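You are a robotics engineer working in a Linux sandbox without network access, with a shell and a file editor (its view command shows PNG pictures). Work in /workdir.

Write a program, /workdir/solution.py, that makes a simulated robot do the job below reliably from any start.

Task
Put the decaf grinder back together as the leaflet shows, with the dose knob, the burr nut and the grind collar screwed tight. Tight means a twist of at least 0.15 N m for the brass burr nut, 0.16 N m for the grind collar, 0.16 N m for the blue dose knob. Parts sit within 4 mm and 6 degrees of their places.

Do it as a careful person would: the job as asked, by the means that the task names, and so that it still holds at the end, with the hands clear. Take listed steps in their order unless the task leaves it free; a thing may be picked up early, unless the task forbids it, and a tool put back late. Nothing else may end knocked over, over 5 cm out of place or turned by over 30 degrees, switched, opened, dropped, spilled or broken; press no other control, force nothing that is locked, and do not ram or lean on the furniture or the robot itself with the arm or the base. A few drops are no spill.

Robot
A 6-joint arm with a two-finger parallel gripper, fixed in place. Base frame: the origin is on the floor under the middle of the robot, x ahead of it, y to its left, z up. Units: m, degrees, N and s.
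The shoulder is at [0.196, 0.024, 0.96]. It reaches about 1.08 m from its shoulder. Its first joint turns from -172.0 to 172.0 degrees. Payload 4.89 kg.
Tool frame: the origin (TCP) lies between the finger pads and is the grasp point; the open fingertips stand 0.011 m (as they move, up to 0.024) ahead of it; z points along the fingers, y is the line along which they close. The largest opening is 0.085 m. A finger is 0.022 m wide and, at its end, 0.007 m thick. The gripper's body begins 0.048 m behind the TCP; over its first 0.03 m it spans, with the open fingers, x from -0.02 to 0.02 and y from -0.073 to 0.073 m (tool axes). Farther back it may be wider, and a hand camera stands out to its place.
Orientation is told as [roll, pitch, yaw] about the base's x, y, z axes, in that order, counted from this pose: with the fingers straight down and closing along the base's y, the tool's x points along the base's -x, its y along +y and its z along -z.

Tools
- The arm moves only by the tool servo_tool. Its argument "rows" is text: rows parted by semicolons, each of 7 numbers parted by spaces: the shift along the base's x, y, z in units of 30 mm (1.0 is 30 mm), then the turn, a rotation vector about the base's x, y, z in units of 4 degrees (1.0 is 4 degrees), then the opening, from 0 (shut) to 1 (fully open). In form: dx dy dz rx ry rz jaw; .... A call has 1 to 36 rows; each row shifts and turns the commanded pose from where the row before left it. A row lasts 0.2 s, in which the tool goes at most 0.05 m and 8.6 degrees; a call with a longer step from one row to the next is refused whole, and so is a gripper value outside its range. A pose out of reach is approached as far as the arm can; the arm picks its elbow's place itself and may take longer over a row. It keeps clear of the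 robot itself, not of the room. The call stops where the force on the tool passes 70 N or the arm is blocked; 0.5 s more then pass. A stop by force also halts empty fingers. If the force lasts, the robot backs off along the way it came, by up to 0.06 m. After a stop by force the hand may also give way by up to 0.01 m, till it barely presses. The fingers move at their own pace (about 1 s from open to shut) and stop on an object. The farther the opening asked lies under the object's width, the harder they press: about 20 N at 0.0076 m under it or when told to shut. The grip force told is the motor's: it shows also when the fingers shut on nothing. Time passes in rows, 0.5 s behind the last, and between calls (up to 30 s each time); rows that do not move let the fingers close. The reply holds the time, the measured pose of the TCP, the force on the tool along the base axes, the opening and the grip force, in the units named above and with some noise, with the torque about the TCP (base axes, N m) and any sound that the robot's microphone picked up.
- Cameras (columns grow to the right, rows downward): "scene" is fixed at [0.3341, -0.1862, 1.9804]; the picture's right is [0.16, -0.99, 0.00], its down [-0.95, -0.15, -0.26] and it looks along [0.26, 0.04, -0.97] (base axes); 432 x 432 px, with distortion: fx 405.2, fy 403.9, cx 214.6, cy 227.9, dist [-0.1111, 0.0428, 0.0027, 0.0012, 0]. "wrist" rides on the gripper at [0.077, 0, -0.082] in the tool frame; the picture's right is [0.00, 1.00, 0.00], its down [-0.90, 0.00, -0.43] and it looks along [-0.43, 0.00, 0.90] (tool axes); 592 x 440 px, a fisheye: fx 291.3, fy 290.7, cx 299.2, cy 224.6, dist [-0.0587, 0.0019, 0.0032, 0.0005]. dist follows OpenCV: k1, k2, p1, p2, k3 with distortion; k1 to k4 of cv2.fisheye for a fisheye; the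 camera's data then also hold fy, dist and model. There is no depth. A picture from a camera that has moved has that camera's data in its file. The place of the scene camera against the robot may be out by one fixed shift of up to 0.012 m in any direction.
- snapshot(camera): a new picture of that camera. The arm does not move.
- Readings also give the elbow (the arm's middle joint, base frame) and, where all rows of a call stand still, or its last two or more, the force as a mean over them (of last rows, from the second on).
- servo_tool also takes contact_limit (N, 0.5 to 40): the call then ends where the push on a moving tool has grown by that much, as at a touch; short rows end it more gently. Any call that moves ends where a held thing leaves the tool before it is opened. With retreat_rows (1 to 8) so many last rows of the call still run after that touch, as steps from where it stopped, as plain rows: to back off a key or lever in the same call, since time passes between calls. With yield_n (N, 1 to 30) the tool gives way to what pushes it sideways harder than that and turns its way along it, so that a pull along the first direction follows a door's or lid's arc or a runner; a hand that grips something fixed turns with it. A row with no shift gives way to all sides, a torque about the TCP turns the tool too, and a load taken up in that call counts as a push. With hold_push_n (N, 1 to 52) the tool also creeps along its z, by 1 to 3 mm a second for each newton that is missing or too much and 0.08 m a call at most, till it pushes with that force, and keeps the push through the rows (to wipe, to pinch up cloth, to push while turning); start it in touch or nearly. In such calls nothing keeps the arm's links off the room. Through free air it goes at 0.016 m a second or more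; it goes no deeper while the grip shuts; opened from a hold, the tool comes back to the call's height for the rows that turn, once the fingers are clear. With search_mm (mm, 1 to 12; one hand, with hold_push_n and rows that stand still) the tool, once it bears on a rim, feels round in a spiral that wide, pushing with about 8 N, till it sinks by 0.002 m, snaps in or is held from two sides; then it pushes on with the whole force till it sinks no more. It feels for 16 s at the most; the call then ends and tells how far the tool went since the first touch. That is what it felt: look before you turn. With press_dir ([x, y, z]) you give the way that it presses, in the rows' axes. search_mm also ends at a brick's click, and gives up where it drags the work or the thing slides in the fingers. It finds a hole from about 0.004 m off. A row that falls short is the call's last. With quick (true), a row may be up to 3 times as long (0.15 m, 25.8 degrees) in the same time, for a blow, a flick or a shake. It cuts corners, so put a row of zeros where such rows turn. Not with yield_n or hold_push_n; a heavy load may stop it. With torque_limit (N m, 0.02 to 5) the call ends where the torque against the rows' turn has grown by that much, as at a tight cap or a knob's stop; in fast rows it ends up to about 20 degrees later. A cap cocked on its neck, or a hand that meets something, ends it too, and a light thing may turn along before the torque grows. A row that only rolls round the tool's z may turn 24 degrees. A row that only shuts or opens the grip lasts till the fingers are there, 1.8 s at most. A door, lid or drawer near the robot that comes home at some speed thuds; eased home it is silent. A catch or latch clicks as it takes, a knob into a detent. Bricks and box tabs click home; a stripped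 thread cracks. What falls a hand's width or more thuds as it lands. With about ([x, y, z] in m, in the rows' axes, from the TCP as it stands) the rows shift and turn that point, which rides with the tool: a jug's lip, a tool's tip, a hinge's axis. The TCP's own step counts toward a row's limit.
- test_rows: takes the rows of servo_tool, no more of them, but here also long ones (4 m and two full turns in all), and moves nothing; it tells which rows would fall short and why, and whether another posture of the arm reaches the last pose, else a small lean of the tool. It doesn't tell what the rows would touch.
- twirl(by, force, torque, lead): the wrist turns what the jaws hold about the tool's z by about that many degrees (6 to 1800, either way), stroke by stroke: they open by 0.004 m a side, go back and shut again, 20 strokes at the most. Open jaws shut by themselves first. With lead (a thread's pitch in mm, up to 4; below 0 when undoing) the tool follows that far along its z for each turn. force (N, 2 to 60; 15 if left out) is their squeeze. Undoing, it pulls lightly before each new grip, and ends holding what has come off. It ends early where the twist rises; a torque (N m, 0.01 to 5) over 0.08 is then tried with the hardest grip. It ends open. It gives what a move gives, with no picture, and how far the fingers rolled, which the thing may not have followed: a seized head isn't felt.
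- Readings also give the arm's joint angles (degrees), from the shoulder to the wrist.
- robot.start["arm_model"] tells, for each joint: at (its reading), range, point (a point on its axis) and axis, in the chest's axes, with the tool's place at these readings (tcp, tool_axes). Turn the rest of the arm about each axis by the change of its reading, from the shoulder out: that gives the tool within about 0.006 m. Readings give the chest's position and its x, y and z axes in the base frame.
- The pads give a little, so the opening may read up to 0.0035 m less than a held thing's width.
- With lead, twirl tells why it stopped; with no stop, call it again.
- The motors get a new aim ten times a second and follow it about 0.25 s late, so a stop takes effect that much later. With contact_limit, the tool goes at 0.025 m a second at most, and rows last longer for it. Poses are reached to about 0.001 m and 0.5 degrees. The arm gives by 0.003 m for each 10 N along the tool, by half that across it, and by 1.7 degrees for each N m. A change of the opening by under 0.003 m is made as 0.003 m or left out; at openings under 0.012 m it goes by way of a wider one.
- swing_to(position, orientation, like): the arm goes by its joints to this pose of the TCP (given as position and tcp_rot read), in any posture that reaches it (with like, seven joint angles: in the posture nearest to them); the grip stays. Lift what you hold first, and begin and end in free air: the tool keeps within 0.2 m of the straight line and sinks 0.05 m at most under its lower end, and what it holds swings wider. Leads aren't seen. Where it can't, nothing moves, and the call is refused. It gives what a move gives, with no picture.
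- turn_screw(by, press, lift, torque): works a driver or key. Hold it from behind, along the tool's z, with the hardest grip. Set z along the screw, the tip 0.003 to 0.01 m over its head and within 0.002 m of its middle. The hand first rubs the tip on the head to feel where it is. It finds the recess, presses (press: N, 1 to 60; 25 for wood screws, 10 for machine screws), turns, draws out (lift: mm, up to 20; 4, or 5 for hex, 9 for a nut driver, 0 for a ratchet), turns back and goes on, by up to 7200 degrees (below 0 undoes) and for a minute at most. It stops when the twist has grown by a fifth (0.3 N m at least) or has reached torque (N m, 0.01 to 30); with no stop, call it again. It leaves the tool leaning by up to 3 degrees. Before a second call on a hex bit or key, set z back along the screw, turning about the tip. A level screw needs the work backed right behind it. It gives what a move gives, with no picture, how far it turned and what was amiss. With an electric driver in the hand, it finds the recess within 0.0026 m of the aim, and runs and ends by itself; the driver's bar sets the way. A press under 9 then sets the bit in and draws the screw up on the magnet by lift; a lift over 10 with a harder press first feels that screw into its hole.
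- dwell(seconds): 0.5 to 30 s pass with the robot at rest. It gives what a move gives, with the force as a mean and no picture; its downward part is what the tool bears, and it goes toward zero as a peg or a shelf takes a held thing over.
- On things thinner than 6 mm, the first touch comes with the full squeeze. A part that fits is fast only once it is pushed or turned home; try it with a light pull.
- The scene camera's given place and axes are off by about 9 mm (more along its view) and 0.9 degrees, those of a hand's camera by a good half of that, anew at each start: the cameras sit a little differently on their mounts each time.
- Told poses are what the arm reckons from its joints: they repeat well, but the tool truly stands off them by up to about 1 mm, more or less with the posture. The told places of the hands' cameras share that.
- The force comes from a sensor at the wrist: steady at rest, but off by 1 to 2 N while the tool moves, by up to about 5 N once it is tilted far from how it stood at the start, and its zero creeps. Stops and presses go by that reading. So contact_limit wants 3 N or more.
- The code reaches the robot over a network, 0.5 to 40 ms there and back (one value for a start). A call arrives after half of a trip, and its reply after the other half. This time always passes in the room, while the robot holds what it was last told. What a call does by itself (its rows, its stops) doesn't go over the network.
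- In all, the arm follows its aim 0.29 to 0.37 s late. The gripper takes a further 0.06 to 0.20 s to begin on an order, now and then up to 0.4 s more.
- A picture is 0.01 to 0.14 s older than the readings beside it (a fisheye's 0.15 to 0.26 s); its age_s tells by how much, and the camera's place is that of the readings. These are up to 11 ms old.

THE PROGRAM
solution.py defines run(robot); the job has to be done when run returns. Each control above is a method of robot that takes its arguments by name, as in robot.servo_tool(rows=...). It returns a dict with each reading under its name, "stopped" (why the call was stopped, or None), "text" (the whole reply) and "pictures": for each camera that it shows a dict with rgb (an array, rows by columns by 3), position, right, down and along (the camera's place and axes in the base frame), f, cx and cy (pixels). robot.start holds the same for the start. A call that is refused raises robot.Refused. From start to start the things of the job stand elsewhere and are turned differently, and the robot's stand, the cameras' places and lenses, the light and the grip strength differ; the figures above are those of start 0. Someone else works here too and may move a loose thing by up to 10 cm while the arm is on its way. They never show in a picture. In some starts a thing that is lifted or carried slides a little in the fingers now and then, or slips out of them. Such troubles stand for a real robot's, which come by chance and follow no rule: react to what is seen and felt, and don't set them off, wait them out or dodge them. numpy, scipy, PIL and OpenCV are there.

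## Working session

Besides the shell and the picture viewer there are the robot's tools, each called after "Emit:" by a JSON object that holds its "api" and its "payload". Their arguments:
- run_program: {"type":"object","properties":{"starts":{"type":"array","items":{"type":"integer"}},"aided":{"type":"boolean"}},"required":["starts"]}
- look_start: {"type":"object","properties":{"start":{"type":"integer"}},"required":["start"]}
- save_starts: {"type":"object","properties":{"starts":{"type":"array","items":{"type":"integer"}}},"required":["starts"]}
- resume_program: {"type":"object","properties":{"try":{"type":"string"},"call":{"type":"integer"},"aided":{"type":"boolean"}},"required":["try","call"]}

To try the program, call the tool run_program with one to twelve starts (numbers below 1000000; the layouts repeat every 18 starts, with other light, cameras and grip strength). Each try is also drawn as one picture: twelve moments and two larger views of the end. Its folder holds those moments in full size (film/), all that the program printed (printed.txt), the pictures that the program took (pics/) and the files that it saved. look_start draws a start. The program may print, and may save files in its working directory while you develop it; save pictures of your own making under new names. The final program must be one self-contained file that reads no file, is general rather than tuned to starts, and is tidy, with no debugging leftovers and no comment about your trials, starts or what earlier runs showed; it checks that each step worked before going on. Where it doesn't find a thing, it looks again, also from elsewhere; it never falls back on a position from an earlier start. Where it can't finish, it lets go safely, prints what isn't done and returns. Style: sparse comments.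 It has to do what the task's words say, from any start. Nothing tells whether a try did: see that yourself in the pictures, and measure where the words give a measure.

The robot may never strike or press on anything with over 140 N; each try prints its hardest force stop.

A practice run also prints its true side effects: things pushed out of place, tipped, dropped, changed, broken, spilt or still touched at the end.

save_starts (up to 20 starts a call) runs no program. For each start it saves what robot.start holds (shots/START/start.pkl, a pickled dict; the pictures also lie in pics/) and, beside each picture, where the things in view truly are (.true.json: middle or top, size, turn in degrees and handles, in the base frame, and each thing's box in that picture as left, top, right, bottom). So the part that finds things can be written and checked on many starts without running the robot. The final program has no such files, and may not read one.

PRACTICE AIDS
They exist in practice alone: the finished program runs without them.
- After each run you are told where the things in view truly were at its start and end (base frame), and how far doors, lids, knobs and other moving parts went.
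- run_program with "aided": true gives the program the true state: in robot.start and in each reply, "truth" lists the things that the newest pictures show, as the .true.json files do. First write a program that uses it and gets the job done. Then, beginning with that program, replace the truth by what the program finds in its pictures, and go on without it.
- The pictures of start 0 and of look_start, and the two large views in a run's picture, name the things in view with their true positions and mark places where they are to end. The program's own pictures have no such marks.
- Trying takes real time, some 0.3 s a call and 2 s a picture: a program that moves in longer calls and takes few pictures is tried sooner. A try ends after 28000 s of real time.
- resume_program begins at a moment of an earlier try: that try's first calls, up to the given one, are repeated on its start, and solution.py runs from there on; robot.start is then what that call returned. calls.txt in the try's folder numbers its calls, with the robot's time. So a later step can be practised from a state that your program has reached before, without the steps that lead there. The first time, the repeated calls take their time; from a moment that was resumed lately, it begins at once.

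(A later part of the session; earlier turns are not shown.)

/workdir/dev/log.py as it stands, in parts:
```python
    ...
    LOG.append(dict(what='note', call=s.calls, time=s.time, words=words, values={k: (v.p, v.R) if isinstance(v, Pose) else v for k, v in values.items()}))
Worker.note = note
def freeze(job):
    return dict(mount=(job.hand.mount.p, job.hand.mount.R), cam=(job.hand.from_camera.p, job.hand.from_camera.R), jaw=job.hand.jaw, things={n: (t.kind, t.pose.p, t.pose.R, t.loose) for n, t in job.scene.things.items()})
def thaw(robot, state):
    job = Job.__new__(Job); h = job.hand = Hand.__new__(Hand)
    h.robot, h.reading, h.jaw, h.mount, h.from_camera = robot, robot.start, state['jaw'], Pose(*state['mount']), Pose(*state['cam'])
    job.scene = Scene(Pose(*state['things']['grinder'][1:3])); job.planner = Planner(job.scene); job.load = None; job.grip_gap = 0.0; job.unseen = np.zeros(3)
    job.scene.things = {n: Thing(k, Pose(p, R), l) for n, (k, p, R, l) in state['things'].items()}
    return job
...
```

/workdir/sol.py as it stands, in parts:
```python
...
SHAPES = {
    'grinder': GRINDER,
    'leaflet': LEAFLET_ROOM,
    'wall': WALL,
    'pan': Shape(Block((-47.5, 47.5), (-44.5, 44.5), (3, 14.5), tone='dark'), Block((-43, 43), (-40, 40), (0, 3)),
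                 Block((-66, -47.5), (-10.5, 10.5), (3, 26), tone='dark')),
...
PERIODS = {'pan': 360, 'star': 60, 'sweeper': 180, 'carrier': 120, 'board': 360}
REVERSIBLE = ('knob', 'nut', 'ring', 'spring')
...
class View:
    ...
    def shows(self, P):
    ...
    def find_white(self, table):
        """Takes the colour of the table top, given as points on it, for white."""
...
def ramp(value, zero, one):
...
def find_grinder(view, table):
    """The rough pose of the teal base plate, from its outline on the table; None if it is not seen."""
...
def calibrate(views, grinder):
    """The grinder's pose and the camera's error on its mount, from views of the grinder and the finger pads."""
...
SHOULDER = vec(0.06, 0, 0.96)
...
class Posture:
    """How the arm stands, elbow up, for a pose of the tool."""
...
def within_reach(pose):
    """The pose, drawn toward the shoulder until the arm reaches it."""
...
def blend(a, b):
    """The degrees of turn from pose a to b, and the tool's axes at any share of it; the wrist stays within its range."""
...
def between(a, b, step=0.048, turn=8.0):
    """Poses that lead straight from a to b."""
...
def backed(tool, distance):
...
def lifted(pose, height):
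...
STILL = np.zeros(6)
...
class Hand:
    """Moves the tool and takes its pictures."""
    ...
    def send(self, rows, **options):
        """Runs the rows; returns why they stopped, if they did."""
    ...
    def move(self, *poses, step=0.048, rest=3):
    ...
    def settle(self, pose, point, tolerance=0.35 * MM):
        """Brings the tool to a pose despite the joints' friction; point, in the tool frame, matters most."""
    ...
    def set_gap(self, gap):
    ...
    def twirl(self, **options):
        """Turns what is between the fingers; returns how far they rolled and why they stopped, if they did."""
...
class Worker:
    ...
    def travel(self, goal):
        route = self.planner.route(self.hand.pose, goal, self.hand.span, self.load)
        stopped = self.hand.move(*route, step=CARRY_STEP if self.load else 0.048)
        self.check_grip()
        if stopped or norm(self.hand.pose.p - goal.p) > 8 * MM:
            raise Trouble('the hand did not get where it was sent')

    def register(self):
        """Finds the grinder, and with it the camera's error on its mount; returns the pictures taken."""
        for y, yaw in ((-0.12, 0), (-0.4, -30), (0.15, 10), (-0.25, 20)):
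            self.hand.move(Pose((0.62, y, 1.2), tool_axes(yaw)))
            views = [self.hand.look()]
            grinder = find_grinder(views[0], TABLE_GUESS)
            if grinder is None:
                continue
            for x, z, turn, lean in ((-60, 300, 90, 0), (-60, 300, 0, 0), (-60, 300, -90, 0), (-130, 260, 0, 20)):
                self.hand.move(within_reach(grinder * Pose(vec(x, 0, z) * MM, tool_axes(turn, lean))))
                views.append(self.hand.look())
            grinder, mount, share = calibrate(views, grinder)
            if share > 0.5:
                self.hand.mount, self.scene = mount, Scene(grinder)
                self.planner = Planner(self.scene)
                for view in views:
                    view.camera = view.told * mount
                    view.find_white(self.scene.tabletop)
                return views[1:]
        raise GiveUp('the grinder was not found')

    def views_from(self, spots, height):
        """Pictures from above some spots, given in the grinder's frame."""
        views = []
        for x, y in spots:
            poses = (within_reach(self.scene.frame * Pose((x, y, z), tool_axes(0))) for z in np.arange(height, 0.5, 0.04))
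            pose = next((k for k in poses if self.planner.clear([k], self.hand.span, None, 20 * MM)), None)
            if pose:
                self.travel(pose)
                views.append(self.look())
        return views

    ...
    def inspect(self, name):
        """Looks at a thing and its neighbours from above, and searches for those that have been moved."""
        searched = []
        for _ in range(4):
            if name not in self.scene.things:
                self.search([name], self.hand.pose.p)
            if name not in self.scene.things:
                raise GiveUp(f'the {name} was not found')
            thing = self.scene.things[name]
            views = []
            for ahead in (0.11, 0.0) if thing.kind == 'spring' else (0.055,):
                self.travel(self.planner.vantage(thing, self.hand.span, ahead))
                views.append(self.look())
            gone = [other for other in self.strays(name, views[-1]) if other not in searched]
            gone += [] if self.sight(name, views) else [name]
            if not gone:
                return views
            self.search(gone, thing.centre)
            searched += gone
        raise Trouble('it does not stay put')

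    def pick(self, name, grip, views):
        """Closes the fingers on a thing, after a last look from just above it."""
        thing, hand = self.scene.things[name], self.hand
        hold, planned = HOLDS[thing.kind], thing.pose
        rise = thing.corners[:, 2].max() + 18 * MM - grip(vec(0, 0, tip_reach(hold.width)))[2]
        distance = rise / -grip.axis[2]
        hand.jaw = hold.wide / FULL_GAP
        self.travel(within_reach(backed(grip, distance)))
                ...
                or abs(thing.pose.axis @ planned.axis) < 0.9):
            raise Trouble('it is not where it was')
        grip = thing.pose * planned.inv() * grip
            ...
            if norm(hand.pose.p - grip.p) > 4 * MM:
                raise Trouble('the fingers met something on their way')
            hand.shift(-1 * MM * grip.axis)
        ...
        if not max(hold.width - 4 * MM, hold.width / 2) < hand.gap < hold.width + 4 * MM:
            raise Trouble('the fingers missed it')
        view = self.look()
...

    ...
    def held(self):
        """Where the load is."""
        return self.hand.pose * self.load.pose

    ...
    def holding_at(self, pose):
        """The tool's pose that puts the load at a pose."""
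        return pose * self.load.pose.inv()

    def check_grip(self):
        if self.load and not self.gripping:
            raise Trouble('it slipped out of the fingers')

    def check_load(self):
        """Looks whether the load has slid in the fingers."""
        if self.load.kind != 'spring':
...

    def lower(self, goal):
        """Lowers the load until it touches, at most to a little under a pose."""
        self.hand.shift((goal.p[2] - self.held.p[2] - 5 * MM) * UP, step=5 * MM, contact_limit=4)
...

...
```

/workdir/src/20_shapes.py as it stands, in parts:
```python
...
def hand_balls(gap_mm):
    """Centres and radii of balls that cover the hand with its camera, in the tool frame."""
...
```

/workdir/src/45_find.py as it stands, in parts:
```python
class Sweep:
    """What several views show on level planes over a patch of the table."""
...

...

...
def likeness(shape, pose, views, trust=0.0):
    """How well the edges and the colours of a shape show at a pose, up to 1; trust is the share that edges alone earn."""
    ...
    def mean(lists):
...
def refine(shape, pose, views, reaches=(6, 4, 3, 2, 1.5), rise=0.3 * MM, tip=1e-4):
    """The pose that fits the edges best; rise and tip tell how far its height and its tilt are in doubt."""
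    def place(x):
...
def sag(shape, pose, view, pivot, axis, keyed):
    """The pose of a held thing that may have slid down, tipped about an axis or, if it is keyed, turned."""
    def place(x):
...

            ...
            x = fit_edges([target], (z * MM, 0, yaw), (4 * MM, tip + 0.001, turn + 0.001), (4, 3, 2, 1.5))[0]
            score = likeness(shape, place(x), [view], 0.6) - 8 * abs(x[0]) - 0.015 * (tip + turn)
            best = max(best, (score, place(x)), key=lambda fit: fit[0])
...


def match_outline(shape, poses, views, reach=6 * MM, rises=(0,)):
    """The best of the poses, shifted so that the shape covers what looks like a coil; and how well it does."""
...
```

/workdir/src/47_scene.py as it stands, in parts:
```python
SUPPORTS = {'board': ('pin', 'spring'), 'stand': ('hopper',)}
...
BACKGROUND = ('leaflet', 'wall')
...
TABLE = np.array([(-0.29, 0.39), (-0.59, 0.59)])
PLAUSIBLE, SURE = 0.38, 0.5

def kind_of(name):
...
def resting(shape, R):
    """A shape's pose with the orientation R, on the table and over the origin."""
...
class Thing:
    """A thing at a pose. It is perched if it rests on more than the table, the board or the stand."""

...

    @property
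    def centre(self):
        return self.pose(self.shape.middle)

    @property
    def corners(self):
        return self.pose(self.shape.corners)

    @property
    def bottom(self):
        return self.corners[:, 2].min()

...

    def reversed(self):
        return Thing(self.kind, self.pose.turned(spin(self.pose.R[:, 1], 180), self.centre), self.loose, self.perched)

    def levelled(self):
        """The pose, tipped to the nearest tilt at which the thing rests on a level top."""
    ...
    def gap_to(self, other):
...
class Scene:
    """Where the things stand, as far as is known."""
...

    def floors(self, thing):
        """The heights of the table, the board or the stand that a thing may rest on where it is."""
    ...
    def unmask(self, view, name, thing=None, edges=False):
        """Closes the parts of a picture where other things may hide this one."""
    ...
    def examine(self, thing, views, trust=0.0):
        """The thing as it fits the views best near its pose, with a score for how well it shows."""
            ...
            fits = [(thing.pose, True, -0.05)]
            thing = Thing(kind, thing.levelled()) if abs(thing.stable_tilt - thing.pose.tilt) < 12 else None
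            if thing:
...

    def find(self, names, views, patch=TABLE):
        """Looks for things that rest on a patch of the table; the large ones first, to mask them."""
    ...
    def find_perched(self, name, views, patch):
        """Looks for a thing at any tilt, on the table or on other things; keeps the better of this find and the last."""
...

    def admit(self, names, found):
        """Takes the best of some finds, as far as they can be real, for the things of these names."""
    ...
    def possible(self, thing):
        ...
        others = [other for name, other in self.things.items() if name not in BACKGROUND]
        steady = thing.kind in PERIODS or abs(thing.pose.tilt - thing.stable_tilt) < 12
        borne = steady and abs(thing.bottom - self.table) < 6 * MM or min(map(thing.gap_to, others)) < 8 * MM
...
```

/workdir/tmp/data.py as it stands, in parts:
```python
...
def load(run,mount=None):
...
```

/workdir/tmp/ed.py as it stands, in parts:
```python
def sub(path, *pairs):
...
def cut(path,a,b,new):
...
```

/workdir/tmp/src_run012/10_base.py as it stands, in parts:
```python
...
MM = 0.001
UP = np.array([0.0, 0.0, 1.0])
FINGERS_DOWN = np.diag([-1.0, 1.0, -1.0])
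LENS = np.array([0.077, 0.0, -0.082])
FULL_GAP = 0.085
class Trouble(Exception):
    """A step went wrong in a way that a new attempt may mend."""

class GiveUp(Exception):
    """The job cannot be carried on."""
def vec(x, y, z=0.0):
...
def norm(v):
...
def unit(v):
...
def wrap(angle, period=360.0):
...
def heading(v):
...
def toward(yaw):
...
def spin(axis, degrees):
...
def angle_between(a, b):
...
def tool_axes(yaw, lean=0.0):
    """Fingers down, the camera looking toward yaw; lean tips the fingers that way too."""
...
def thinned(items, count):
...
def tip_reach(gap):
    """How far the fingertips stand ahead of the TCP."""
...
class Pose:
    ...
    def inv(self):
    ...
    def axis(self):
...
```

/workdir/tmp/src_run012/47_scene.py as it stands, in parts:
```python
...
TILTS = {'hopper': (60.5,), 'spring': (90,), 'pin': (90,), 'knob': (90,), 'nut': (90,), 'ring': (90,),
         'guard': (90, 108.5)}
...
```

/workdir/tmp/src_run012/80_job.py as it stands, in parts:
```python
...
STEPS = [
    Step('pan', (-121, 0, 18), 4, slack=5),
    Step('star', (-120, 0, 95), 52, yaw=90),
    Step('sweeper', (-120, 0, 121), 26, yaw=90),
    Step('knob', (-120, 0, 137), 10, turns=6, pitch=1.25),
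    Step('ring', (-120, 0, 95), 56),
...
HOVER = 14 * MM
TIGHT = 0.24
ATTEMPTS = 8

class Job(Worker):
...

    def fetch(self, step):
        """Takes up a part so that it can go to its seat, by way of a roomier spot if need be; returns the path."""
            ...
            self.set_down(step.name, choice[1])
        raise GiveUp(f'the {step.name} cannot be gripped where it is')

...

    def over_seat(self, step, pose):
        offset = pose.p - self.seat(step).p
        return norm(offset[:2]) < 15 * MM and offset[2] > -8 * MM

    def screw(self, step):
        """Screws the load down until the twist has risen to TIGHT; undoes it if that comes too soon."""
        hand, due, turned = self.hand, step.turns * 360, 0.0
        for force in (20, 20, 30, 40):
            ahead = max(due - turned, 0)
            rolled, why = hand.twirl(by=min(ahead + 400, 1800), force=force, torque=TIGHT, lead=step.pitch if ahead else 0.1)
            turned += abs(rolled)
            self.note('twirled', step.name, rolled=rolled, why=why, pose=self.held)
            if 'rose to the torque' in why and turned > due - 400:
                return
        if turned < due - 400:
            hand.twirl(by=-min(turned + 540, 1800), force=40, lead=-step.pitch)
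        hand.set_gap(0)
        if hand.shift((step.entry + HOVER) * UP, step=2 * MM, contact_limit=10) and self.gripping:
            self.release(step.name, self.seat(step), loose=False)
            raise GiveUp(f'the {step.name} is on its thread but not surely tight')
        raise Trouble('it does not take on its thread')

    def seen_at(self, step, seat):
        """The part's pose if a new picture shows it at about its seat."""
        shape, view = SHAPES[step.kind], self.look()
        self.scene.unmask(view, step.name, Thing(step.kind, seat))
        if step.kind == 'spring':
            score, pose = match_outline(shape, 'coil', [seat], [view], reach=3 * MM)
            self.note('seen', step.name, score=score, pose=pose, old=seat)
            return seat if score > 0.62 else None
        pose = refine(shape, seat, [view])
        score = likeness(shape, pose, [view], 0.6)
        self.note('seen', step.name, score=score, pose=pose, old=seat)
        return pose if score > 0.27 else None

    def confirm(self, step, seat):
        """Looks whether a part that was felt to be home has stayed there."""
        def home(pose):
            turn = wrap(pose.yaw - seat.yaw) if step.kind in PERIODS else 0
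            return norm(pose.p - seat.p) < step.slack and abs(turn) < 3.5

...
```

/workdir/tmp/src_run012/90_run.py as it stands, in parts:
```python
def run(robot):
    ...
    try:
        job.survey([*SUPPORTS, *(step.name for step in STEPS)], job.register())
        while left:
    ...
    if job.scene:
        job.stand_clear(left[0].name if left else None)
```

```bash
cd /workdir; cat tmp/lg.py | head -70; cat tmp/f1.py; cat tmp/drops.py; cat tmp/ed.py; python3 - <<'E'
import pickle,glob,collections,numpy as np
S=collections.defaultdict(list)
for f in sorted(glob.glob('runs/01[02]_*/log.pkl')):
    for e in pickle.load(open(f,'rb')):
        if e['what']=='note' and e['words'][0] in('sight','seen','stray'): S[e['words'][0],e['words'][1].rstrip(' 123')].append(e['values']['score'])
for k in sorted(S): v=np.sort(S[k]); print(k,len(v),np.round(v[:6],2),np.round(np.percentile(v,[25,50]),2))
E
```

```text
import sys,pickle,json,glob; sys.path.insert(0,'.'); sys.path.insert(0,'tmp')
from sol import *
from mont import mont
FULL={'pan':'grounds pan','star':'dosing star','sweeper':'green sweeper','ring':'clear doser ring','doser lid':'silver doser lid','burr':'lower burr','spring':'small spring','carrier':'upper burr carrier','pin':'red stop pin','hopper':'bean hopper','guard':'finger guard','hopper lid':'black hopper lid','knob':'blue dose knob','nut':'brass burr nut','collar':'grind collar'}
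def r1(x,k=1000): return np.round(np.array(x)*k,1).tolist()
class Run:
    def __init__(s,name):
        s.dir=glob.glob(f'runs/*{name}')[0] if not name.startswith('runs') else name
        s.L=pickle.load(open(s.dir+'/log.pkl','rb')); s.states=[e for e in s.L if e['what']=='state']
        st=s.states[0]['state']; s.mount=Pose(*st['mount']); s.g=Pose(*st['things']['grinder'][1:3]); s.views={e['call']:e for e in s.L if e['what']=='view'}
        s.notes=[e for e in s.L if e['what']=='note']; s.top=Scene(s.g).tabletop
    def view(s,call):
        e=s.views[call]
        if not hasattr(s,'index'):
            import os
            if not os.path.exists(s.dir+'/index.pkl'):
                idx={}
                for f in sorted(glob.glob(f'{s.dir}/pics/*_wrist.png'),key=lambda f:-int(f.split('/')[-1].split('_')[0])):
                    j=json.load(open(f[:-3]+'json')); idx[tuple(j['position']),j['age_s']]=f
                pickle.dump({c:idx[tuple(k['picture']['position']),k['picture']['age_s']] for c,k in s.views.items()},open(s.dir+'/index.pkl','wb'))
            s.index=pickle.load(open(s.dir+'/index.pkl','rb'))
        f=s.index[call]
        v=View({**e['picture'],'rgb':cv2.imread(f)[...,::-1].copy()},Pose(*e['tool']),e['gap'],s.mount); v.find_white(s.top); v.truth=e['truth']; v.call=call; return v
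    def scene(s,call):
        st=[e for e in s.states if e['call']<=call][-1]['state']; sc=Scene(s.g); sc.things.update({n:Thing(k,Pose(p,R),l) for n,(k,p,R,l,*_) in st['things'].items()}); return sc
    def true(s,call,kind): return [t for t in s.views[call]['truth'] or [] if t['name']==FULL[kind_of(kind)]]
    def calls(s,a,b):
        for e in s.L:
            if a<=e['call']<=b:
                if e['what']=='call':
                    r=e['reading']; print(e['call'],r['time_s'],e['name'][:5],e['rows'],e['args'],np.round(s.g.inv()(r['position'])*1000).astype(int).tolist(),[round(k) for k in r['tcp_rot']],r['ft_force'],r['ft_torque'],round(r['finger_gap']*1000,1),(r['stopped'] or '')[:60],e['extra'] or '')
                elif e['what']=='note': print('    ',e['words'],{k:(r1(s.g.inv()(v[0])) if isinstance(v,tuple) else round(v,2) if isinstance(v,float) else v) for k,v in e['values'].items()})
def crop(v,c,R,size=330,items=(),gamma=0.6):
    u=v.project(np.array(c)); r=R*291/norm(np.array(c)-v.camera.p); s=size/2/r
    M=np.array([[-s,0,size/2+s*u[0]],[0,-s,size/2+s*u[1]]])
    im=cv2.warpAffine((255*(v.rgb[...,::-1]/255.)**gamma).astype(np.uint8),M,(size,size),flags=cv2.INTER_CUBIC)
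    for sh,pose in items:
        P,T=sh.outline(pose.inv()(v.camera.p))
        for q in v.project(pose(P))@M[:,:2].T+M[:,2]: cv2.circle(im,(int(round(q[0])),int(round(q[1]))),1 if size>400 else 0,(0,0,255),-1)
    return im
def whole(v): return (255*(v.rgb[::-1,::-1,::-1]/255.)**0.7).astype(np.uint8)
if __name__=='__main__' and len(sys.argv)>3: Run(sys.argv[1]).calls(int(sys.argv[2]),int(sys.argv[3]))
import sys,time; sys.path.insert(0,'tmp')
from n1 import *
import drops
C=drops.cases('011')
ALLF=[]
_admit=Scene.admit
def admit(self,names,found):
    ALLF[:]=found; _admit(self,names,found)
Scene.admit=admit
def err(t,tr): return norm(t.centre-tr['centre'])*1000, t.pose.tilt-(min(tr.get('tilt',0),180-tr.get('tilt',0)) if t.kind in REVERSIBLE else tr.get('tilt',0))
def f(t,tr): return 'none' if t is None else f"{t.score:.2f}{'P' if t.perched else ' '} e{err(t,tr)[0]:.0f}/{err(t,tr)[1]:.0f}"
part=int(sys.argv[1]); kinds=sys.argv[2].split(',') if len(sys.argv)>2 else None
for i,c in enumerate(C):
    if i%2!=part and part<2 or not c['true'] or c['true']['centre'][2]<0.7 or kinds and kind_of(c['name']) not in kinds: continue
    R=c['R']; name=c['name']; tr=c['true']; sc=R.scene(c['call']); sc.things.pop(name,None)
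    if not c['failed'] and not kinds and i%3: continue
    calls=[k for k in c['views'] if abs(R.g.inv()(R.views[k]['tool'][0])[2])>0.2 and abs(wrap(Pose(*R.views[k]['tool']).yaw-R.g.yaw-180))<2][:3]
    views=[R.view(k) for k in calls]
    if not views: continue
    xy=R.g.inv()(c['at'].p)[:2]; patch=np.clip(np.c_[xy-0.2,xy+0.2],TABLE[:,:1],TABLE[:,1:]); p=R.g.inv()(np.array(tr['centre']))
    if abs(p[:2]-xy).max()>0.19: continue
    t0=time.time(); sc.find([name],views,patch); a=sc.things.get(name)
    sc.find_perched(name,views,patch); b=sc.things.get(name)
    near=max([t for t in ALLF if err(t,tr)[0]<12],key=lambda t:t.score,default=None); far=max([t for t in ALLF if err(t,tr)[0]>=12 and sc.things.pop(name,1) and sc.possible(t)],key=lambda t:t.score,default=None)
    sc.things.pop(name,None)
    print(f"{c['run'][-2:]} {name:10s} c{c['call']:4d} {np.round(p*1000).astype(int)} t{tr.get('tilt',0)} | flat {f(a,tr)} | any {f(b,tr)} | true {f(near,tr)} {'' if near is None or sc.possible(near) else 'IMPOSSIBLE'} ghost {f(far,tr)} {np.round(R.g.inv()(far.centre)*1000).astype(int) if far else ''} {time.time()-t0:.0f}s",flush=True)
import sys; sys.path.insert(0,'tmp')
from n1 import *
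def cases(*runs):
    out=[]
    for d in sorted(sum([glob.glob(f'runs/{n}_start*') for n in runs],[])):
        R=Run(d)
        for i,e in enumerate(R.L):
            if e['what']=='note' and e['words'][0]=='dropped':
                name=e['words'][1]; end=next((j for j in range(i,len(R.L)) if R.L[j]['what']=='state'),len(R.L))
                seg=R.L[i:end]; stop=next((j for j,k in enumerate(seg) if k['what']=='call' and k['args'].get('contact_limit')),len(seg))
                views=[k for k in seg[:stop] if k['what']=='view']; at=Pose(*e['values']['pose'])
                before=[t for k in R.L[:i] if k['what']=='view' for t in k['truth'] or [] if t['name']==FULL[kind_of(name)]]
                ts=[t for k in views for t in k['truth'] or [] if t['name']==FULL[kind_of(name)]]
                if kind_of(name)=='spring': ts=[t for t in ts if all(norm(np.array(t['centre'])-b['centre'])>0.003 for b in before)]
                out.append(dict(R=R,run=d[5:],name=name,call=e['call'],t=e['values']['t'],at=at,true=ts[0] if ts else None,views=[k['call'] for k in views],failed=any(k['what']=='note' and k['words'][0]=='failed' for k in seg)))
    return out
if __name__=='__main__':
    C=cases(*sys.argv[1:]); order=[s.kind for s in STEPS]
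    for c in sorted(C,key=lambda c:order.index(kind_of(c['name']))):
        g=c['R'].g.inv(); t=c['true']; f=lambda p:' '.join(f'{v:4.0f}' for v in g(p)*1000)
        print(f"{c['run'][-2:]} {c['name']:10s} c{c['call']:4d} t{c['t']:4.1f} |{f(c['at'].p)} ->",f"{f(np.array(t['centre']))} tilt {t.get('tilt',0):3d}" if t else '?','FAIL' if c['failed'] else '')
def sub(path, *pairs):
    s=open(path).read()
    for a,b in zip(pairs[::2],pairs[1::2]):
        assert s.count(a)>=1,(path,a[:60])
        s=s.replace(a,b)
    open(path,'w').write(s)
def cut(path,a,b,new):
    s=open(path).read(); i=s.index(a); j=s.index(b,i) if b else len(s)
    open(path,'w').write(s[:i]+new+s[j:])
('seen', 'burr') 9 [0.83 0.83 0.83 0.84 0.84 0.84] [0.83 0.84]
('seen', 'carrier') 6 [0.34 0.37 0.41 0.42 0.45 0.47] [0.38 0.41]
('seen', 'collar') 6 [0.65 0.66 0.67 0.69 0.7  0.71] [0.66 0.68]
('seen', 'doser lid') 10 [0.66 0.7  0.74 0.74 0.75 0.76] [0.74 0.75]
('seen', 'guard') 6 [0.26 0.39 0.4  0.58 0.72 0.72] [0.39 0.49]
('seen', 'hopper') 5 [0.59 0.6  0.65 0.71 0.71] [0.6  0.65]
('seen', 'hopper lid') 4 [0.82 0.84 0.85 0.85] [0.84 0.85]
('seen', 'knob') 10 [0.64 0.66 0.66 0.67 0.67 0.69] [0.66 0.68]
('seen', 'nut') 9 [0.5  0.52 0.52 0.53 0.53 0.55] [0.52 0.53]
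('seen', 'pan') 20 [0.09 0.12 0.13 0.17 0.19 0.48] [0.41 0.57]
('seen', 'pin') 8 [-0.    0.01  0.5   0.62  0.64  0.64] [0.38 0.63]
('seen', 'ring') 10 [0.59 0.59 0.61 0.62 0.63 0.65] [0.61 0.64]
('seen', 'spring') 30 [0.15 0.26 0.38 0.46 0.51 0.62] [0.66 0.77]
('seen', 'star') 11 [0.41 0.44 0.44 0.45 0.46 0.46] [0.45 0.46]
('seen', 'sweeper') 13 [0.47 0.59 0.6  0.6  0.6  0.61] [0.6  0.62]
('sight', 'burr') 34 [0.1  0.12 0.12 0.12 0.12 0.12] [0.36 0.57]
('sight', 'carrier') 12 [0.43 0.46 0.47 0.48 0.5  0.51] [0.48 0.52]
('sight', 'collar') 12 [0.71 0.71 0.72 0.73 0.74 0.74] [0.73 0.74]
('sight', 'doser lid') 20 [0.73 0.76 0.76 0.77 0.78 0.78] [0.78 0.83]
('sight', 'guard') 10 [0.79 0.8  0.83 0.84 0.84 0.84] [0.84 0.84]
('sight', 'hopper') 24 [-0.01 -0.01  0.45  0.61  0.67  0.7 ] [0.7  0.72]
('sight', 'hopper lid') 26 [0. 0. 0. 0. 0. 0.] [0.   0.79]
('sight', 'knob') 25 [0.   0.   0.   0.79 0.81 0.82] [0.83 0.85]
('sight', 'nut') 24 [0.75 0.78 0.78 0.78 0.79 0.79] [0.79 0.82]
('sight', 'pan') 130 [-0.04 -0.04 -0.03 -0.01  0.    0.  ] [0.09 0.16]
('sight', 'pin') 14 [0.58 0.63 0.64 0.66 0.66 0.68] [0.66 0.74]
('sight', 'ring') 22 [0.32 0.42 0.47 0.49 0.49 0.5 ] [0.5  0.54]
('sight', 'spring') 99 [0.   0.56 0.57 0.58 0.58 0.59] [0.9  0.94]
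('sight', 'star') 29 [0.54 0.55 0.55 0.55 0.56 0.58] [0.58 0.65]
('sight', 'sweeper') 27 [-0.01 -0.01  0.58  0.69  0.76  0.77] [0.78 0.82]
('stray', 'burr') 24 [0.23 0.25 0.25 0.6  0.73 0.75] [0.77 0.82]
('stray', 'carrier') 21 [0.35 0.4  0.4  0.41 0.42 0.42] [0.42 0.45]
('stray', 'collar') 27 [0.7  0.71 0.71 0.73 0.73 0.73] [0.73 0.76]
('stray', 'doser lid') 18 [0.8  0.81 0.83 0.83 0.83 0.85] [0.84 0.86]
('stray', 'guard') 17 [0.78 0.8  0.81 0.81 0.81 0.81] [0.81 0.82]
('stray', 'hopper lid') 16 [0.83 0.83 0.84 0.85 0.85 0.85] [0.85 0.85]
('stray', 'knob') 9 [0.87 0.87 0.87 0.87 0.88 0.88] [0.87 0.88]
('stray', 'nut') 40 [0.55 0.72 0.73 0.74 0.76 0.77] [0.78 0.79]
('stray', 'pin') 54 [0.63 0.65 0.67 0.68 0.68 0.68] [0.71 0.74]
('stray', 'ring') 27 [0.15 0.3  0.45 0.47 0.49 0.5 ] [0.51 0.54]
('stray', 'spring') 179 [0.79 0.8  0.82 0.82 0.83 0.84] [0.94 0.96]
('stray', 'star') 92 [0.39 0.4  0.4  0.41 0.41 0.41] [0.43 0.5 ]
('stray', 'sweeper') 57 [0.66 0.68 0.68 0.69 0.69 0.69] [0.7  0.72]
```

```bash
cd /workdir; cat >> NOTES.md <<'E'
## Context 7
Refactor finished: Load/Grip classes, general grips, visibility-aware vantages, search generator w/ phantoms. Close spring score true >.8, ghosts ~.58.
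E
cat > src/58_grip.py <<'E'
class Hold:
    """Where a part is gripped, in mm: a point between the pads, the height that the fingertips come down to, the
    width, and the radius of the wall for parts that are pinched by their wall."""

    def __init__(self, anchor, tips, width, wall=0.0, cost=0.0):
        self.anchor, self.depth = vec(*anchor) * MM, (anchor[2] - tips) * MM
        self.width, self.wall, self.cost = width * MM, wall * MM, cost
        self.free = self.width + 8 * MM


HOLDS = {
    'pan': [Hold((-57, 0, 16), 9, 22)],
    'star': [Hold((0, 0, 20), 14.5, 22)],
    'sweeper': [Hold((0, 0, 10), 5, 22)],
    'knob': [Hold((0, 0, 7), 3, 25)],
    'ring': [Hold((0, 0, 52), 42, 3, wall=45.5)],
    'doser lid': [Hold((0, 0, 21), 13.5, 20)],
    'burr': [Hold((0, 0, 20), 14.5, 22)],
    'nut': [Hold((0, 0, 7), 3, 20)],
    'spring': [Hold((0, 0, 8), 4, 11)],
    'carrier': [Hold((0, 0, 44), 33, 41)],
    'collar': [Hold((0, 0, 50), 41.5, 54)],
    'pin': [Hold((0, 0, 37), 30, 14)],
    'hopper': [Hold((0, 0, 90), 80, 3, wall=53.3), Hold((0, 0, 23), 15, 45, cost=30)],
    'guard': [Hold((0, 0, 50), 40, 12)],
    'hopper lid': [Hold((0, 0, 21), 13.5, 20)],
}
PAD_HALF = 11 * MM
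LEANS = (0, 15, -15, 22, 30, -30, 45, -45, -52, 60, -60)
OFFSETS = ((0, 0), (5, 0), (-5, 0), (0, 5), (8, 0), (-8, 0))


class Load(Thing):
    """A thing in the fingers; its pose is in the tool frame."""

    def __init__(self, name, pose, hold):
        super().__init__(kind_of(name), pose)
        self.name, self.hold = name, hold


class Grip:
    """A way to take a thing: the tool's pose, the load that it makes, and how wide the fingers open for it."""

    def __init__(self, tool, load, opening, cost):
        self.tool, self.load, self.opening, self.cost = tool, load, opening, cost
        self.strain = None

    def resembles(self, other):
        cosines = abs((self.tool.R * other.tool.R).sum(0))
        return norm(self.tool.p - other.tool.p) < 20 * MM and cosines.min() > 0.93


def closing_lines(thing):
    """The directions, not too steep, along which the fingers can close on a thing; each with the thing's pose."""
    for twin in [thing] + [thing.reversed()] * (thing.kind in REVERSIBLE and thing.pose.tilt > 30):
        pose = twin.pose
        level = pose.R[:, 1] if thing.kind == 'pan' or pose.tilt < 1 else unit(np.cross(UP, pose.axis))
        for roll in range(0, 360, 180 if thing.kind == 'pan' else 15):
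            across, y = spin(pose.axis, roll) @ level, spin(pose.axis, wrap(roll, 180)) @ level
            if abs(across[2]) < 0.6:
                yield across, pose if thing.kind in PERIODS else Pose(pose.p, np.c_[np.cross(y, pose.axis), y, pose.axis])


def grips(name, thing, square):
    """The grips on a thing where it rests; square ones lie along its axis."""
    floor = thing.bottom + 1.5 * MM
    for hold, (across, pose), lean in itertools.product(HOLDS[thing.kind], closing_lines(thing), (0,) if square else LEANS):
        down = unit(across * across[2] - UP)
        ahead, sign = np.cross(down, across), math.copysign(1, lean)
        R = spin(across, -lean) @ np.c_[-ahead, across, down]
        slant = angle_between(R[:, 2], -pose.axis)
        cost = hold.cost + (abs(lean) + slant * (3 if hold.wall else 1)) / 8 + 15 * abs(across[2])
        for side, (slide, rise) in itertools.product((-1, 1) if hold.wall else (0,), OFFSETS[:1 if square else None]):
            anchor = pose(hold.anchor) + side * hold.wall * across
            room = (anchor[2] - floor - abs(across[2]) * (hold.width / 2 + 14 * MM)) / -down[2]
            depth = min(hold.depth, room) - rise * MM
            corner = anchor + depth * down + ahead * (slide * MM - sign * PAD_HALF * math.cos(math.radians(2 * lean)))
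            tool = Pose(corner - R @ vec(sign * PAD_HALF, 0, tip_reach(hold.width)), R)
            x, _, z = (anchor - tool.p) @ R
            if depth > 1.5 * MM and abs(x) < PAD_HALF + 0.5 * MM and z < tip_reach(hold.width) - 1 * MM:
                load = Load(name, tool.inv() * pose, hold)
                for play, extra in ((14, 0), (7, 4)):
                    yield Grip(tool, load, hold.width + play * MM, cost + extra + (abs(slide) + rise) * 0.8)
E
cat > src/60_plan.py <<'E'
CELL = 0.01
GRID = np.stack(np.meshgrid(np.arange(-0.32, 0.42, CELL), np.arange(-0.62, 0.62, CELL)), -1)
# Where a thing may lie from the camera, ahead and aside for each unit of depth; each with a cost.
SIGHTS = ((0.1, 0, 0), (0.47, 0, 1.2), (0.45, 0.45, 1), (0.45, -0.45, 1), (0, 0.6, 1.5), (0, -0.6, 1.5))


def cheapest_walk(cost, a, b):
    """The rows and columns of the cheapest walk over a grid from cell a to cell b."""
    cells = np.arange(cost.size).reshape(cost.shape)
    steps = ((cells[:-1], cells[1:], 1), (cells[:, :-1], cells[:, 1:], 1),
             (cells[:-1, :-1], cells[1:, 1:], 1.41), (cells[1:, :-1], cells[:-1, 1:], 1.41))
    i, j, length = np.hstack([[p.ravel(), q.ravel(), np.full(p.size, k)] for p, q, k in steps])
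    i, j = i.astype(int), j.astype(int)
    graph = sparse.csr_matrix((length * (cost.flat[i] + cost.flat[j]), (i, j)), shape=(cost.size,) * 2)
    onward = dijkstra(graph, directed=False, indices=cells[b], return_predecessors=True)[1]
    walk = [cells[a]]
    while walk[-1] != cells[b]:
        walk.append(onward[walk[-1]])
    return np.unravel_index(walk, cost.shape)


def turning(a, b):
    """A cost for rolling the wrist from one posture to another."""
    return abs(b.twist - a.twist) / 60 + (b.twist / 120) ** 2 if b.sound else math.inf


class Planner:
    """Chooses grips and routes that keep the arm, the hand and its load clear of the things around."""

    def __init__(self, scene):
        self.scene, self.fumbled = scene, []

    def gaps(self, tool, gap, skip=(), load=None):
        """The distance from each thing nearby, and from the table."""
        points, radii = hand_balls(round(gap / MM))
        centres, sizes = Posture(tool).balls()
        carried = np.zeros((0, 3)) if load is None else load.pose(thinned(load.shape.skin, 400))
        P = np.vstack([tool(points), centres, tool(carried)])
        r = np.r_[radii, sizes, np.zeros(len(carried))]
        return self.scene.distances(P, r, skip), (P[:, 2] - r).min() - self.scene.table

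    def clear(self, poses, gap, load, margin, skip=()):
        """Whether the straight ways between the poses keep a margin from all things."""
        tools = poses[:1] + [tool for a, b in zip(poses, poses[1:]) for tool in between(a, b, step=0.02, turn=12)]
        return all(min(self.gaps(tool, gap, skip, load)[0].values(), default=1) > margin for tool in tools)

    def strain(self, tools, gaps, least, skip):
        """A cost for the tightness of some poses; infinite if one can't be taken."""
        worst = collections.defaultdict(lambda: 1.0)
        if not all(Posture(tool).sound for tool in tools):
            return math.inf
        for tool, gap in zip(tools, gaps):
            distances, height = self.gaps(tool, gap, skip)
            for name, distance in distances.items():
                worst[name] = min(worst[name], distance)
            if height < 0.8 * MM or any(d < least for name, d in distances.items() if name != 'leaflet'):
                return math.inf
        leaflet = max(0.0, -worst.pop('leaflet', 0.0)) / MM
        return leaflet / 4 + sum(max(0.0, 12 - distance / MM) ** 2 for distance in worst.values()) / 15

    def picking(self, grip):
        """The cost of bringing the fingers around a thing and closing them."""
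        load, width = grip.load, grip.load.hold.width
        for gap, back, least in ((grip.opening, 0, 0.8), (grip.opening, 0.02, 0.8), (width + 4 * MM, 0, 0)):
            points, radii = hand_balls(round(gap / MM))
            if (load.distance(points + (0, 0, tip_reach(width) - tip_reach(gap) - back)) - radii).min() < least * MM:
                return math.inf
        tools = [backed(grip.tool, d) for d in (0, 0, 0.02, 0.045)]
        tools += [within_reach(backed(grip.tool, 0.1)), within_reach(lifted(grip.tool, 0.03))]
        return self.strain(tools, [grip.opening, width] + [grip.opening] * 3 + [width], 2 * MM, [load.name])

    def placing(self, tools, load):
        """The cost of taking the load through the tool poses, and of letting go at the last."""
        hold, leave = load.hold, [backed(tools[-1], d) for d in (0, 0.02, 0.05)]
        cost = self.strain(leave + tools[::-1], [hold.free] * 3 + [hold.width] * len(tools), 0.8 * MM, [load.name])
        if cost < math.inf and len(tools) > 2 and not self.clear(tools[:-1], hold.width, load, 2.5 * MM, [load.name]):
            return math.inf
        return cost

    def best_path(self, load, tool, paths, bound, known):
        """The cost and the path, out of some with their costs, that suit a load best; no path if none is under bound.

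        known keeps the costs that were worked out before.
        """
        best, start, holder = (bound, None), Posture(tool), load.pose.inv()
        for cost, path in paths:
            end = path[-1] * holder
            if cost < best[0] and end.axis[2] < -0.3:
                cost += turning(start, Posture(end)) + angle_between(end.axis, -UP) / 15
                if cost < best[0]:
                    key = (load.hold, *np.round(np.r_[path[0].p, end.p, end.R.ravel() / 20] / MM))
                    if key not in known:
                        known[key] = self.placing([pose * holder for pose in path], load)
                    if cost + known[key] < best[0]:
                        best = (cost + known[key], path)
        return best

    def grips(self, name, start, square=False):
        """The grips on a thing that the arm can take, the likeliest first."""
        found, posture = list(grips(name, self.scene.things[name], square)), Posture(start)
        for grip in found:
            grip.cost += turning(posture, Posture(grip.tool)) + 15 * sum(map(grip.resembles, self.fumbled))
        return sorted((grip for grip in found if grip.cost < math.inf), key=lambda grip: grip.cost)

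    def choose(self, options, paths):
        """The best of some grips, with the path to put the thing down by; or None."""
        best, tried, known = (math.inf, None), 0, {}
        for grip in options:
            if grip.cost >= best[0] or tried > 600:
                break
            if grip.strain is None:
                grip.strain = self.picking(grip)
            cost = grip.cost + grip.strain
            if cost < best[0]:
                tried += 20 if best[1] else 1
                extra, path = self.best_path(grip.load, grip.tool, paths, best[0] - cost, known)
                if path:
                    best = (cost + extra, (grip, path))
        return best[1]

    def free_spots(self, name, thing):
        """A few spots on the table with room around them, not far from a thing."""
        ring = np.array([toward(a) for a in range(0, 360, 30)] + [vec(0, 0)]) * thing.shape.radius * 0.8 + 5 * MM * UP
        ranked, spots = [], []
        for p in self.scene.tabletop:
            x, y, _ = self.scene.frame.inv()(p)
            if 0.42 < norm((p - SHOULDER)[:2]) < 0.8 and x > -0.24 + thing.shape.radius and abs(y) < 0.5:
                distances = self.scene.distances(p + ring, np.zeros(len(ring)), [name], 0.12)
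                room = min(min(distances.values(), default=1), 0.06)
                if room > 10 * MM:
                    ranked.append((norm(p - thing.centre) - 10 * room - 4 * distances.get('grinder', 0.12), p))
        for _, p in sorted(ranked, key=lambda pair: pair[0]):
            if len(spots) < 3 and all(norm(p - other) > 0.08 for other in spots):
                spots.append(p)
        return spots

    def detours(self, name, thing):
        """Lists of paths to free spots where a part can be taken anew: upright, or else on its side."""
        spots = self.free_spots(name, thing)
        for tilt in [0] * (thing.kind != 'pin') + list(TILTS.get(thing.kind, ())):
            fussy, rest = thing.kind == 'pan' or tilt > 0, resting(thing.shape, spin((0, 1, 0), tilt))
            for spot in spots:
                goals = [(a, Pose(spot, spin(UP, heading(spot - SHOULDER) + a)) * rest) for a in range(-180, 180, 15)]
                yield [(fussy * abs(a) / 15, [lifted(goal, 0.02), goal]) for a, goal in goals]

    def vantages(self, thing, gap, count):
        """Poses, clear of everything, from which the camera sees a thing well and from different sides."""
        low = 0.075 if thing.kind == 'spring' else 0.15
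        above = vec(*thing.centre[:2], max(self.scene.table + low, thing.corners[:, 2].max() + low * 2 / 3))
        bearing, ways, chosen = Posture(Pose(above, FINGERS_DOWN)).bearing, [], []
        for rise, turn, (ahead, aside, cost) in itertools.product(np.arange(0, 0.3, 0.04), range(-90, 91, 45), SIGHTS):
            R, depth = tool_axes(bearing + turn), above[2] + rise - LENS[2] - thing.centre[2]
            tool = within_reach(Pose(above + R @ vec(depth * ahead - LENS[0], depth * aside) + rise * UP, R))
            ways.append((cost + rise / 0.04 + abs(turn) / 50, tool))

        @functools.cache
        def hindrance(tool):
            return 8 * self.scene.hidden(thing, tool(LENS)) if self.clear([tool], gap, None, 20 * MM) else math.inf

        for _ in range(count):
            best = (math.inf, None)
            for cost, tool in sorted(ways, key=lambda way: way[0]):
                angles = [angle_between(tool(LENS) - thing.centre, k(LENS) - thing.centre) for k in chosen]
                cost += sum(max(0.0, 28 - angle) / 5 for angle in angles)
                if cost < best[0] and cost + hindrance(tool) < best[0]:
                    best = (cost + hindrance(tool), tool)
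            if best[1] is None:
                raise Trouble(f'the {thing.kind} cannot be looked at')
            chosen.append(best[1])
        return chosen[::-1]

    def way_out(self, tool, gap, load):
        """The nearest pose, back along the fingers or to one side, from which the hand can rise straight up."""
        poses = [backed(tool, back) for back in (0, 0.03, 0.06, 0.1)]
        poses += [lifted(tool, 0.01).moved(d * toward(a)) for d in (0.04, 0.08, 0.12) for a in range(0, 360, 30) if load]
        for pose in map(within_reach, poses):
            way = [tool] * bool(load) + [pose, within_reach(lifted(pose, 0.15))]
            if self.clear(way, gap, load, -3 * MM if load else 0, ['leaflet', *SUPPORTS]):
                return pose
        return tool

    def route(self, start, goal, gap, load):
        """Waypoints from the start to the goal."""
        if not load and self.clear([start, goal], gap, load, 8 * MM):
            return [goal]
        a, b = self.way_out(start, gap, load), self.way_out(goal, gap, load)
        hanging = max(k.p[2] - self.gaps(k, gap, load=load)[1] for k in (a, b))
        ways = [(7 * MM, self.low_way(a, b, gap, load))] if load else []
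        ways += [(18 * MM, [within_reach(lifted(k, max(0.0, z - k.p[2]))) for k in (a, b)])
                 for z in hanging + np.arange(0.12, 0.5, 0.02)]
        for margin, way in ways:
            if self.clear(way, gap, load, margin, ['wall']) and self.clear(way, gap, load, 1 * MM):
                poses = [start, a, *way, b, goal]
                return [k for last, k in zip(poses, poses[1:-1]) if norm(k.p - last.p) > 2 * MM] + [goal]
        raise Trouble('there is no clear way for the hand')

    def headroom(self, tools, gap, load):
        """For each cell of the grid, how high the load's centre has to be for the hand and the load to pass."""
        relief = np.zeros(GRID.shape[:2], np.float32)
        for thing in self.scene.things.values():
            for solid in thing.shape.solids if thing.kind != 'wall' else ():
                P = self.scene.frame.inv()(thing.pose(solid.hull))
                cells = cv2.convexHull(np.int32(np.round((P[:, :2] - GRID[0, 0]) / CELL)))
                relief = np.maximum(relief, cv2.fillConvexPoly(0 * relief, cells, float(P[:, 2].max())))
        points, radii = hand_balls(round(gap / MM))
        balls = []
        for tool in tools:
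            wrist, sizes = (k[-3:] for k in Posture(tool).balls())
            P = np.vstack([tool(points), wrist, tool(load.corners)]) - tool(load.centre)
            r = np.r_[radii, sizes, np.zeros(len(load.corners))]
            balls.append([np.hypot(P[:, 0], P[:, 1]) + r, r - P[:, 2]])
        reach, depth = np.hstack(balls)
        needs = [cv2.dilate(relief, cv2.getStructuringElement(cv2.MORPH_ELLIPSE, (2 * k + 7,) * 2))
                 + depth[reach >= k * CELL].max() for k in range(int(reach.max() / CELL) + 1)]
        return np.max(needs, axis=0) + 14 * MM

    def low_way(self, a, b, gap, load):
        """Waypoints that keep a load as near the bare table as the things on it allow, so that it cannot fall far."""
        frame, axes = self.scene.frame, blend(a, b)[1]
        need = self.headroom([a] + between(a, b, step=1, turn=25), gap, load)
        ends = [frame.inv()(tool(load.centre)) for tool in (a, b)]
        brink = ramp(np.minimum(GRID - TABLE[:, 0], TABLE[:, 1] - GRID).min(2), 0.12, 0.0)
        cost = (1 + (need - need.min()) / 0.015) * (1 + 12 * brink)
        cells = [np.unravel_index(np.linalg.norm(GRID - p[:2], axis=2).argmin(), need.shape) for p in ends]
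        walk = cheapest_walk(cost, *cells)
        P = np.c_[GRID[walk], ndimage.grey_closing(ndimage.maximum_filter1d(need[walk], 5), 9)]
        share = np.cumsum(1 / cost[walk]) / np.sum(1 / cost[walk])
        stops = [(vec(*p[:2], max(p[2], P[k, 2])), t) for p, k, t in zip(ends, (0, -1), (0, 1))]
        stops[1:1] = zip(P[2:-2:2], share[2:-2:2])
        return [within_reach(Pose(frame(p) - axes(t) @ load.centre, axes(t))) for p, t in stops]
E
python3 - <<'E'
import sys; sys.path.insert(0,'tmp')
from ed import *
sub('src/47_scene.py',
'''    def reversed(self):''','''    @property
    def askew(self):
        return abs(self.stable_tilt - self.pose.tilt)

    def like(self, pose):
        """The one among the thing's equivalent poses that is nearest to a given pose."""
        own = self.reversed().pose if self.kind in REVERSIBLE and self.pose.axis @ pose.axis < 0 else self.pose
        roll = heading(own.R.T @ pose.R[:, 0])
        return own * Pose(R=spin(UP, roll - wrap(roll, PERIODS.get(self.kind, 1))))

    def reversed(self):''',
'''Thing(kind, thing.levelled()) if abs(thing.stable_tilt - thing.pose.tilt) < 12 else None''','''Thing(kind, thing.levelled()) if thing.askew < 12 else None''',
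'''thing.kind in PERIODS or abs(thing.pose.tilt - thing.stable_tilt) < 12''','''thing.kind in PERIODS or thing.askew < 12''',
'''    def floors(self, thing):''','''    def hidden(self, thing, eye):
        """The share of a thing that the others hide from an eye."""
        P = thinned(thing.corners, 30)
        rays = P[:, None] + np.linspace(0.03, 0.9, 30)[:, None] * (eye - P)[:, None]
        blocked = [(other.distance(rays) < -1 * MM).any(1) for other in self.things.values()
                   if other is not thing and other.kind not in BACKGROUND and not other.shape.clear]
        return np.any(blocked, axis=0).mean()

    def neighbours(self, name, within):
        """The loose parts around a thing, the nearest first."""
        gaps = {other: self.things[name].gap_to(thing) for other, thing in self.things.items()
                if thing.loose and other != name and other not in SUPPORTS}
        return sorted((other for other in gaps if gaps[other] < within), key=gaps.get)

    def patch_around(self, p):
        return np.clip(self.frame.inv()(p)[:2, None] + (-0.2, 0.2), TABLE[:, :1], TABLE[:, 1:])

    def floors(self, thing):''',
'''    def find(self, names, views, patch=TABLE):''','''    def rate(self, thing, view):
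        """How well one picture shows a thing at its pose."""
        if thing.kind == 'spring':
            return match_outline(thing.shape, [thing.pose], [view], reach=2 * MM)[0]
        return likeness(thing.shape, thing.pose, [view], TRUST)

    def find(self, names, views, patch=TABLE):''',
'''PLAUSIBLE, SURE = 0.38, 0.5''','''PLAUSIBLE, SURE = 0.38, 0.5''',
'''    def admit(self, names, found):''','''    def find_lost(self, name, views, patch):
        """The likeliest find for a thing that may have fallen, or None."""
        self.find([name], views, patch)
        if name not in self.things or self.things[name].score < SURE:
            self.find_perched(name, views, patch)
        return self.things.pop(name, None)

    def admit(self, names, found):''')
sub('src/45_find.py','class Sweep:','''TRUST = 0.6


class Sweep:''','likeness(shape, place(x), [view], 0.6)','likeness(shape, place(x), [view], TRUST)')
E
cat > src/70_work.py <<'E'
TABLE_GUESS = 0.74
CARRY_STEP = 0.024
OVERVIEW = np.array([(-0.17, 0.13), (-0.17, 0.38), (0.05, 0.38), (0.05, 0.13),
                     (0.05, -0.13), (0.05, -0.38), (-0.17, -0.38), (-0.17, -0.13)])


def plainly_seen(thing):
    return thing.score > (0.66 if thing.kind == 'spring' else 0.38 if thing.perched else 0.3)


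class Seeker:
    """Takes the hand around and finds things with its camera."""

    def __init__(self, robot):
        self.hand = Hand(robot)
        self.scene = self.planner = self.load = None
        self.grip_gap, self.last_seen = 0.0, {}

    def note(self, *words, **values):
        pass

    def look(self):
        view = self.hand.look()
        view.find_white(self.scene.tabletop)
        return view

    @property
    def gripping(self):
        return bool(self.load) and self.hand.gap > self.grip_gap - 2.5 * MM

    def check_grip(self):
        if self.load and not self.gripping:
            raise Trouble('it slipped out of the fingers')

    def travel(self, goal):
        route = self.planner.route(self.hand.pose, goal, self.hand.span, self.load)
        stopped = self.hand.move(*route, step=CARRY_STEP if self.load else 0.048)
        self.check_grip()
        if stopped or norm(self.hand.pose.p - goal.p) > 8 * MM:
            raise Trouble('the hand did not get where it was sent')

    def look_from(self, pose):
        self.travel(pose)
        return self.look()

    def register(self):
        """Finds the grinder, and with it the camera's error on its mount; returns the pictures taken."""
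        for y, yaw in ((-0.12, 0), (-0.4, -30), (0.15, 10), (-0.25, 20)):
            self.hand.move(Pose((0.62, y, 1.2), tool_axes(yaw)))
            views = [self.hand.look()]
            grinder = find_grinder(views[0], TABLE_GUESS)
            if grinder is None:
                continue
            for x, z, turn, lean in ((-60, 300, 90, 0), (-60, 300, 0, 0), (-60, 300, -90, 0), (-130, 260, 0, 20)):
                self.hand.move(within_reach(grinder * Pose(vec(x, 0, z) * MM, tool_axes(turn, lean))))
                views.append(self.hand.look())
            grinder, mount, share = calibrate(views, grinder)
            if share > 0.5:
                self.hand.mount, self.scene = mount, Scene(grinder)
                self.planner = Planner(self.scene)
                for view in views:
                    view.camera = view.told * mount
                    view.find_white(self.scene.tabletop)
                return views[1:]
        raise GiveUp('the grinder was not found')

    def views_over(self, spots, height):
        """Pictures from above some spots, given in the grinder's frame."""
        views = []
        for x, y in spots:
            poses = (within_reach(self.scene.frame * Pose((x, y, z), tool_axes(0))) for z in np.arange(height, 0.5, 0.04))
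            pose = next((k for k in poses if self.planner.clear([k], self.hand.span, None, 20 * MM)), None)
            if pose:
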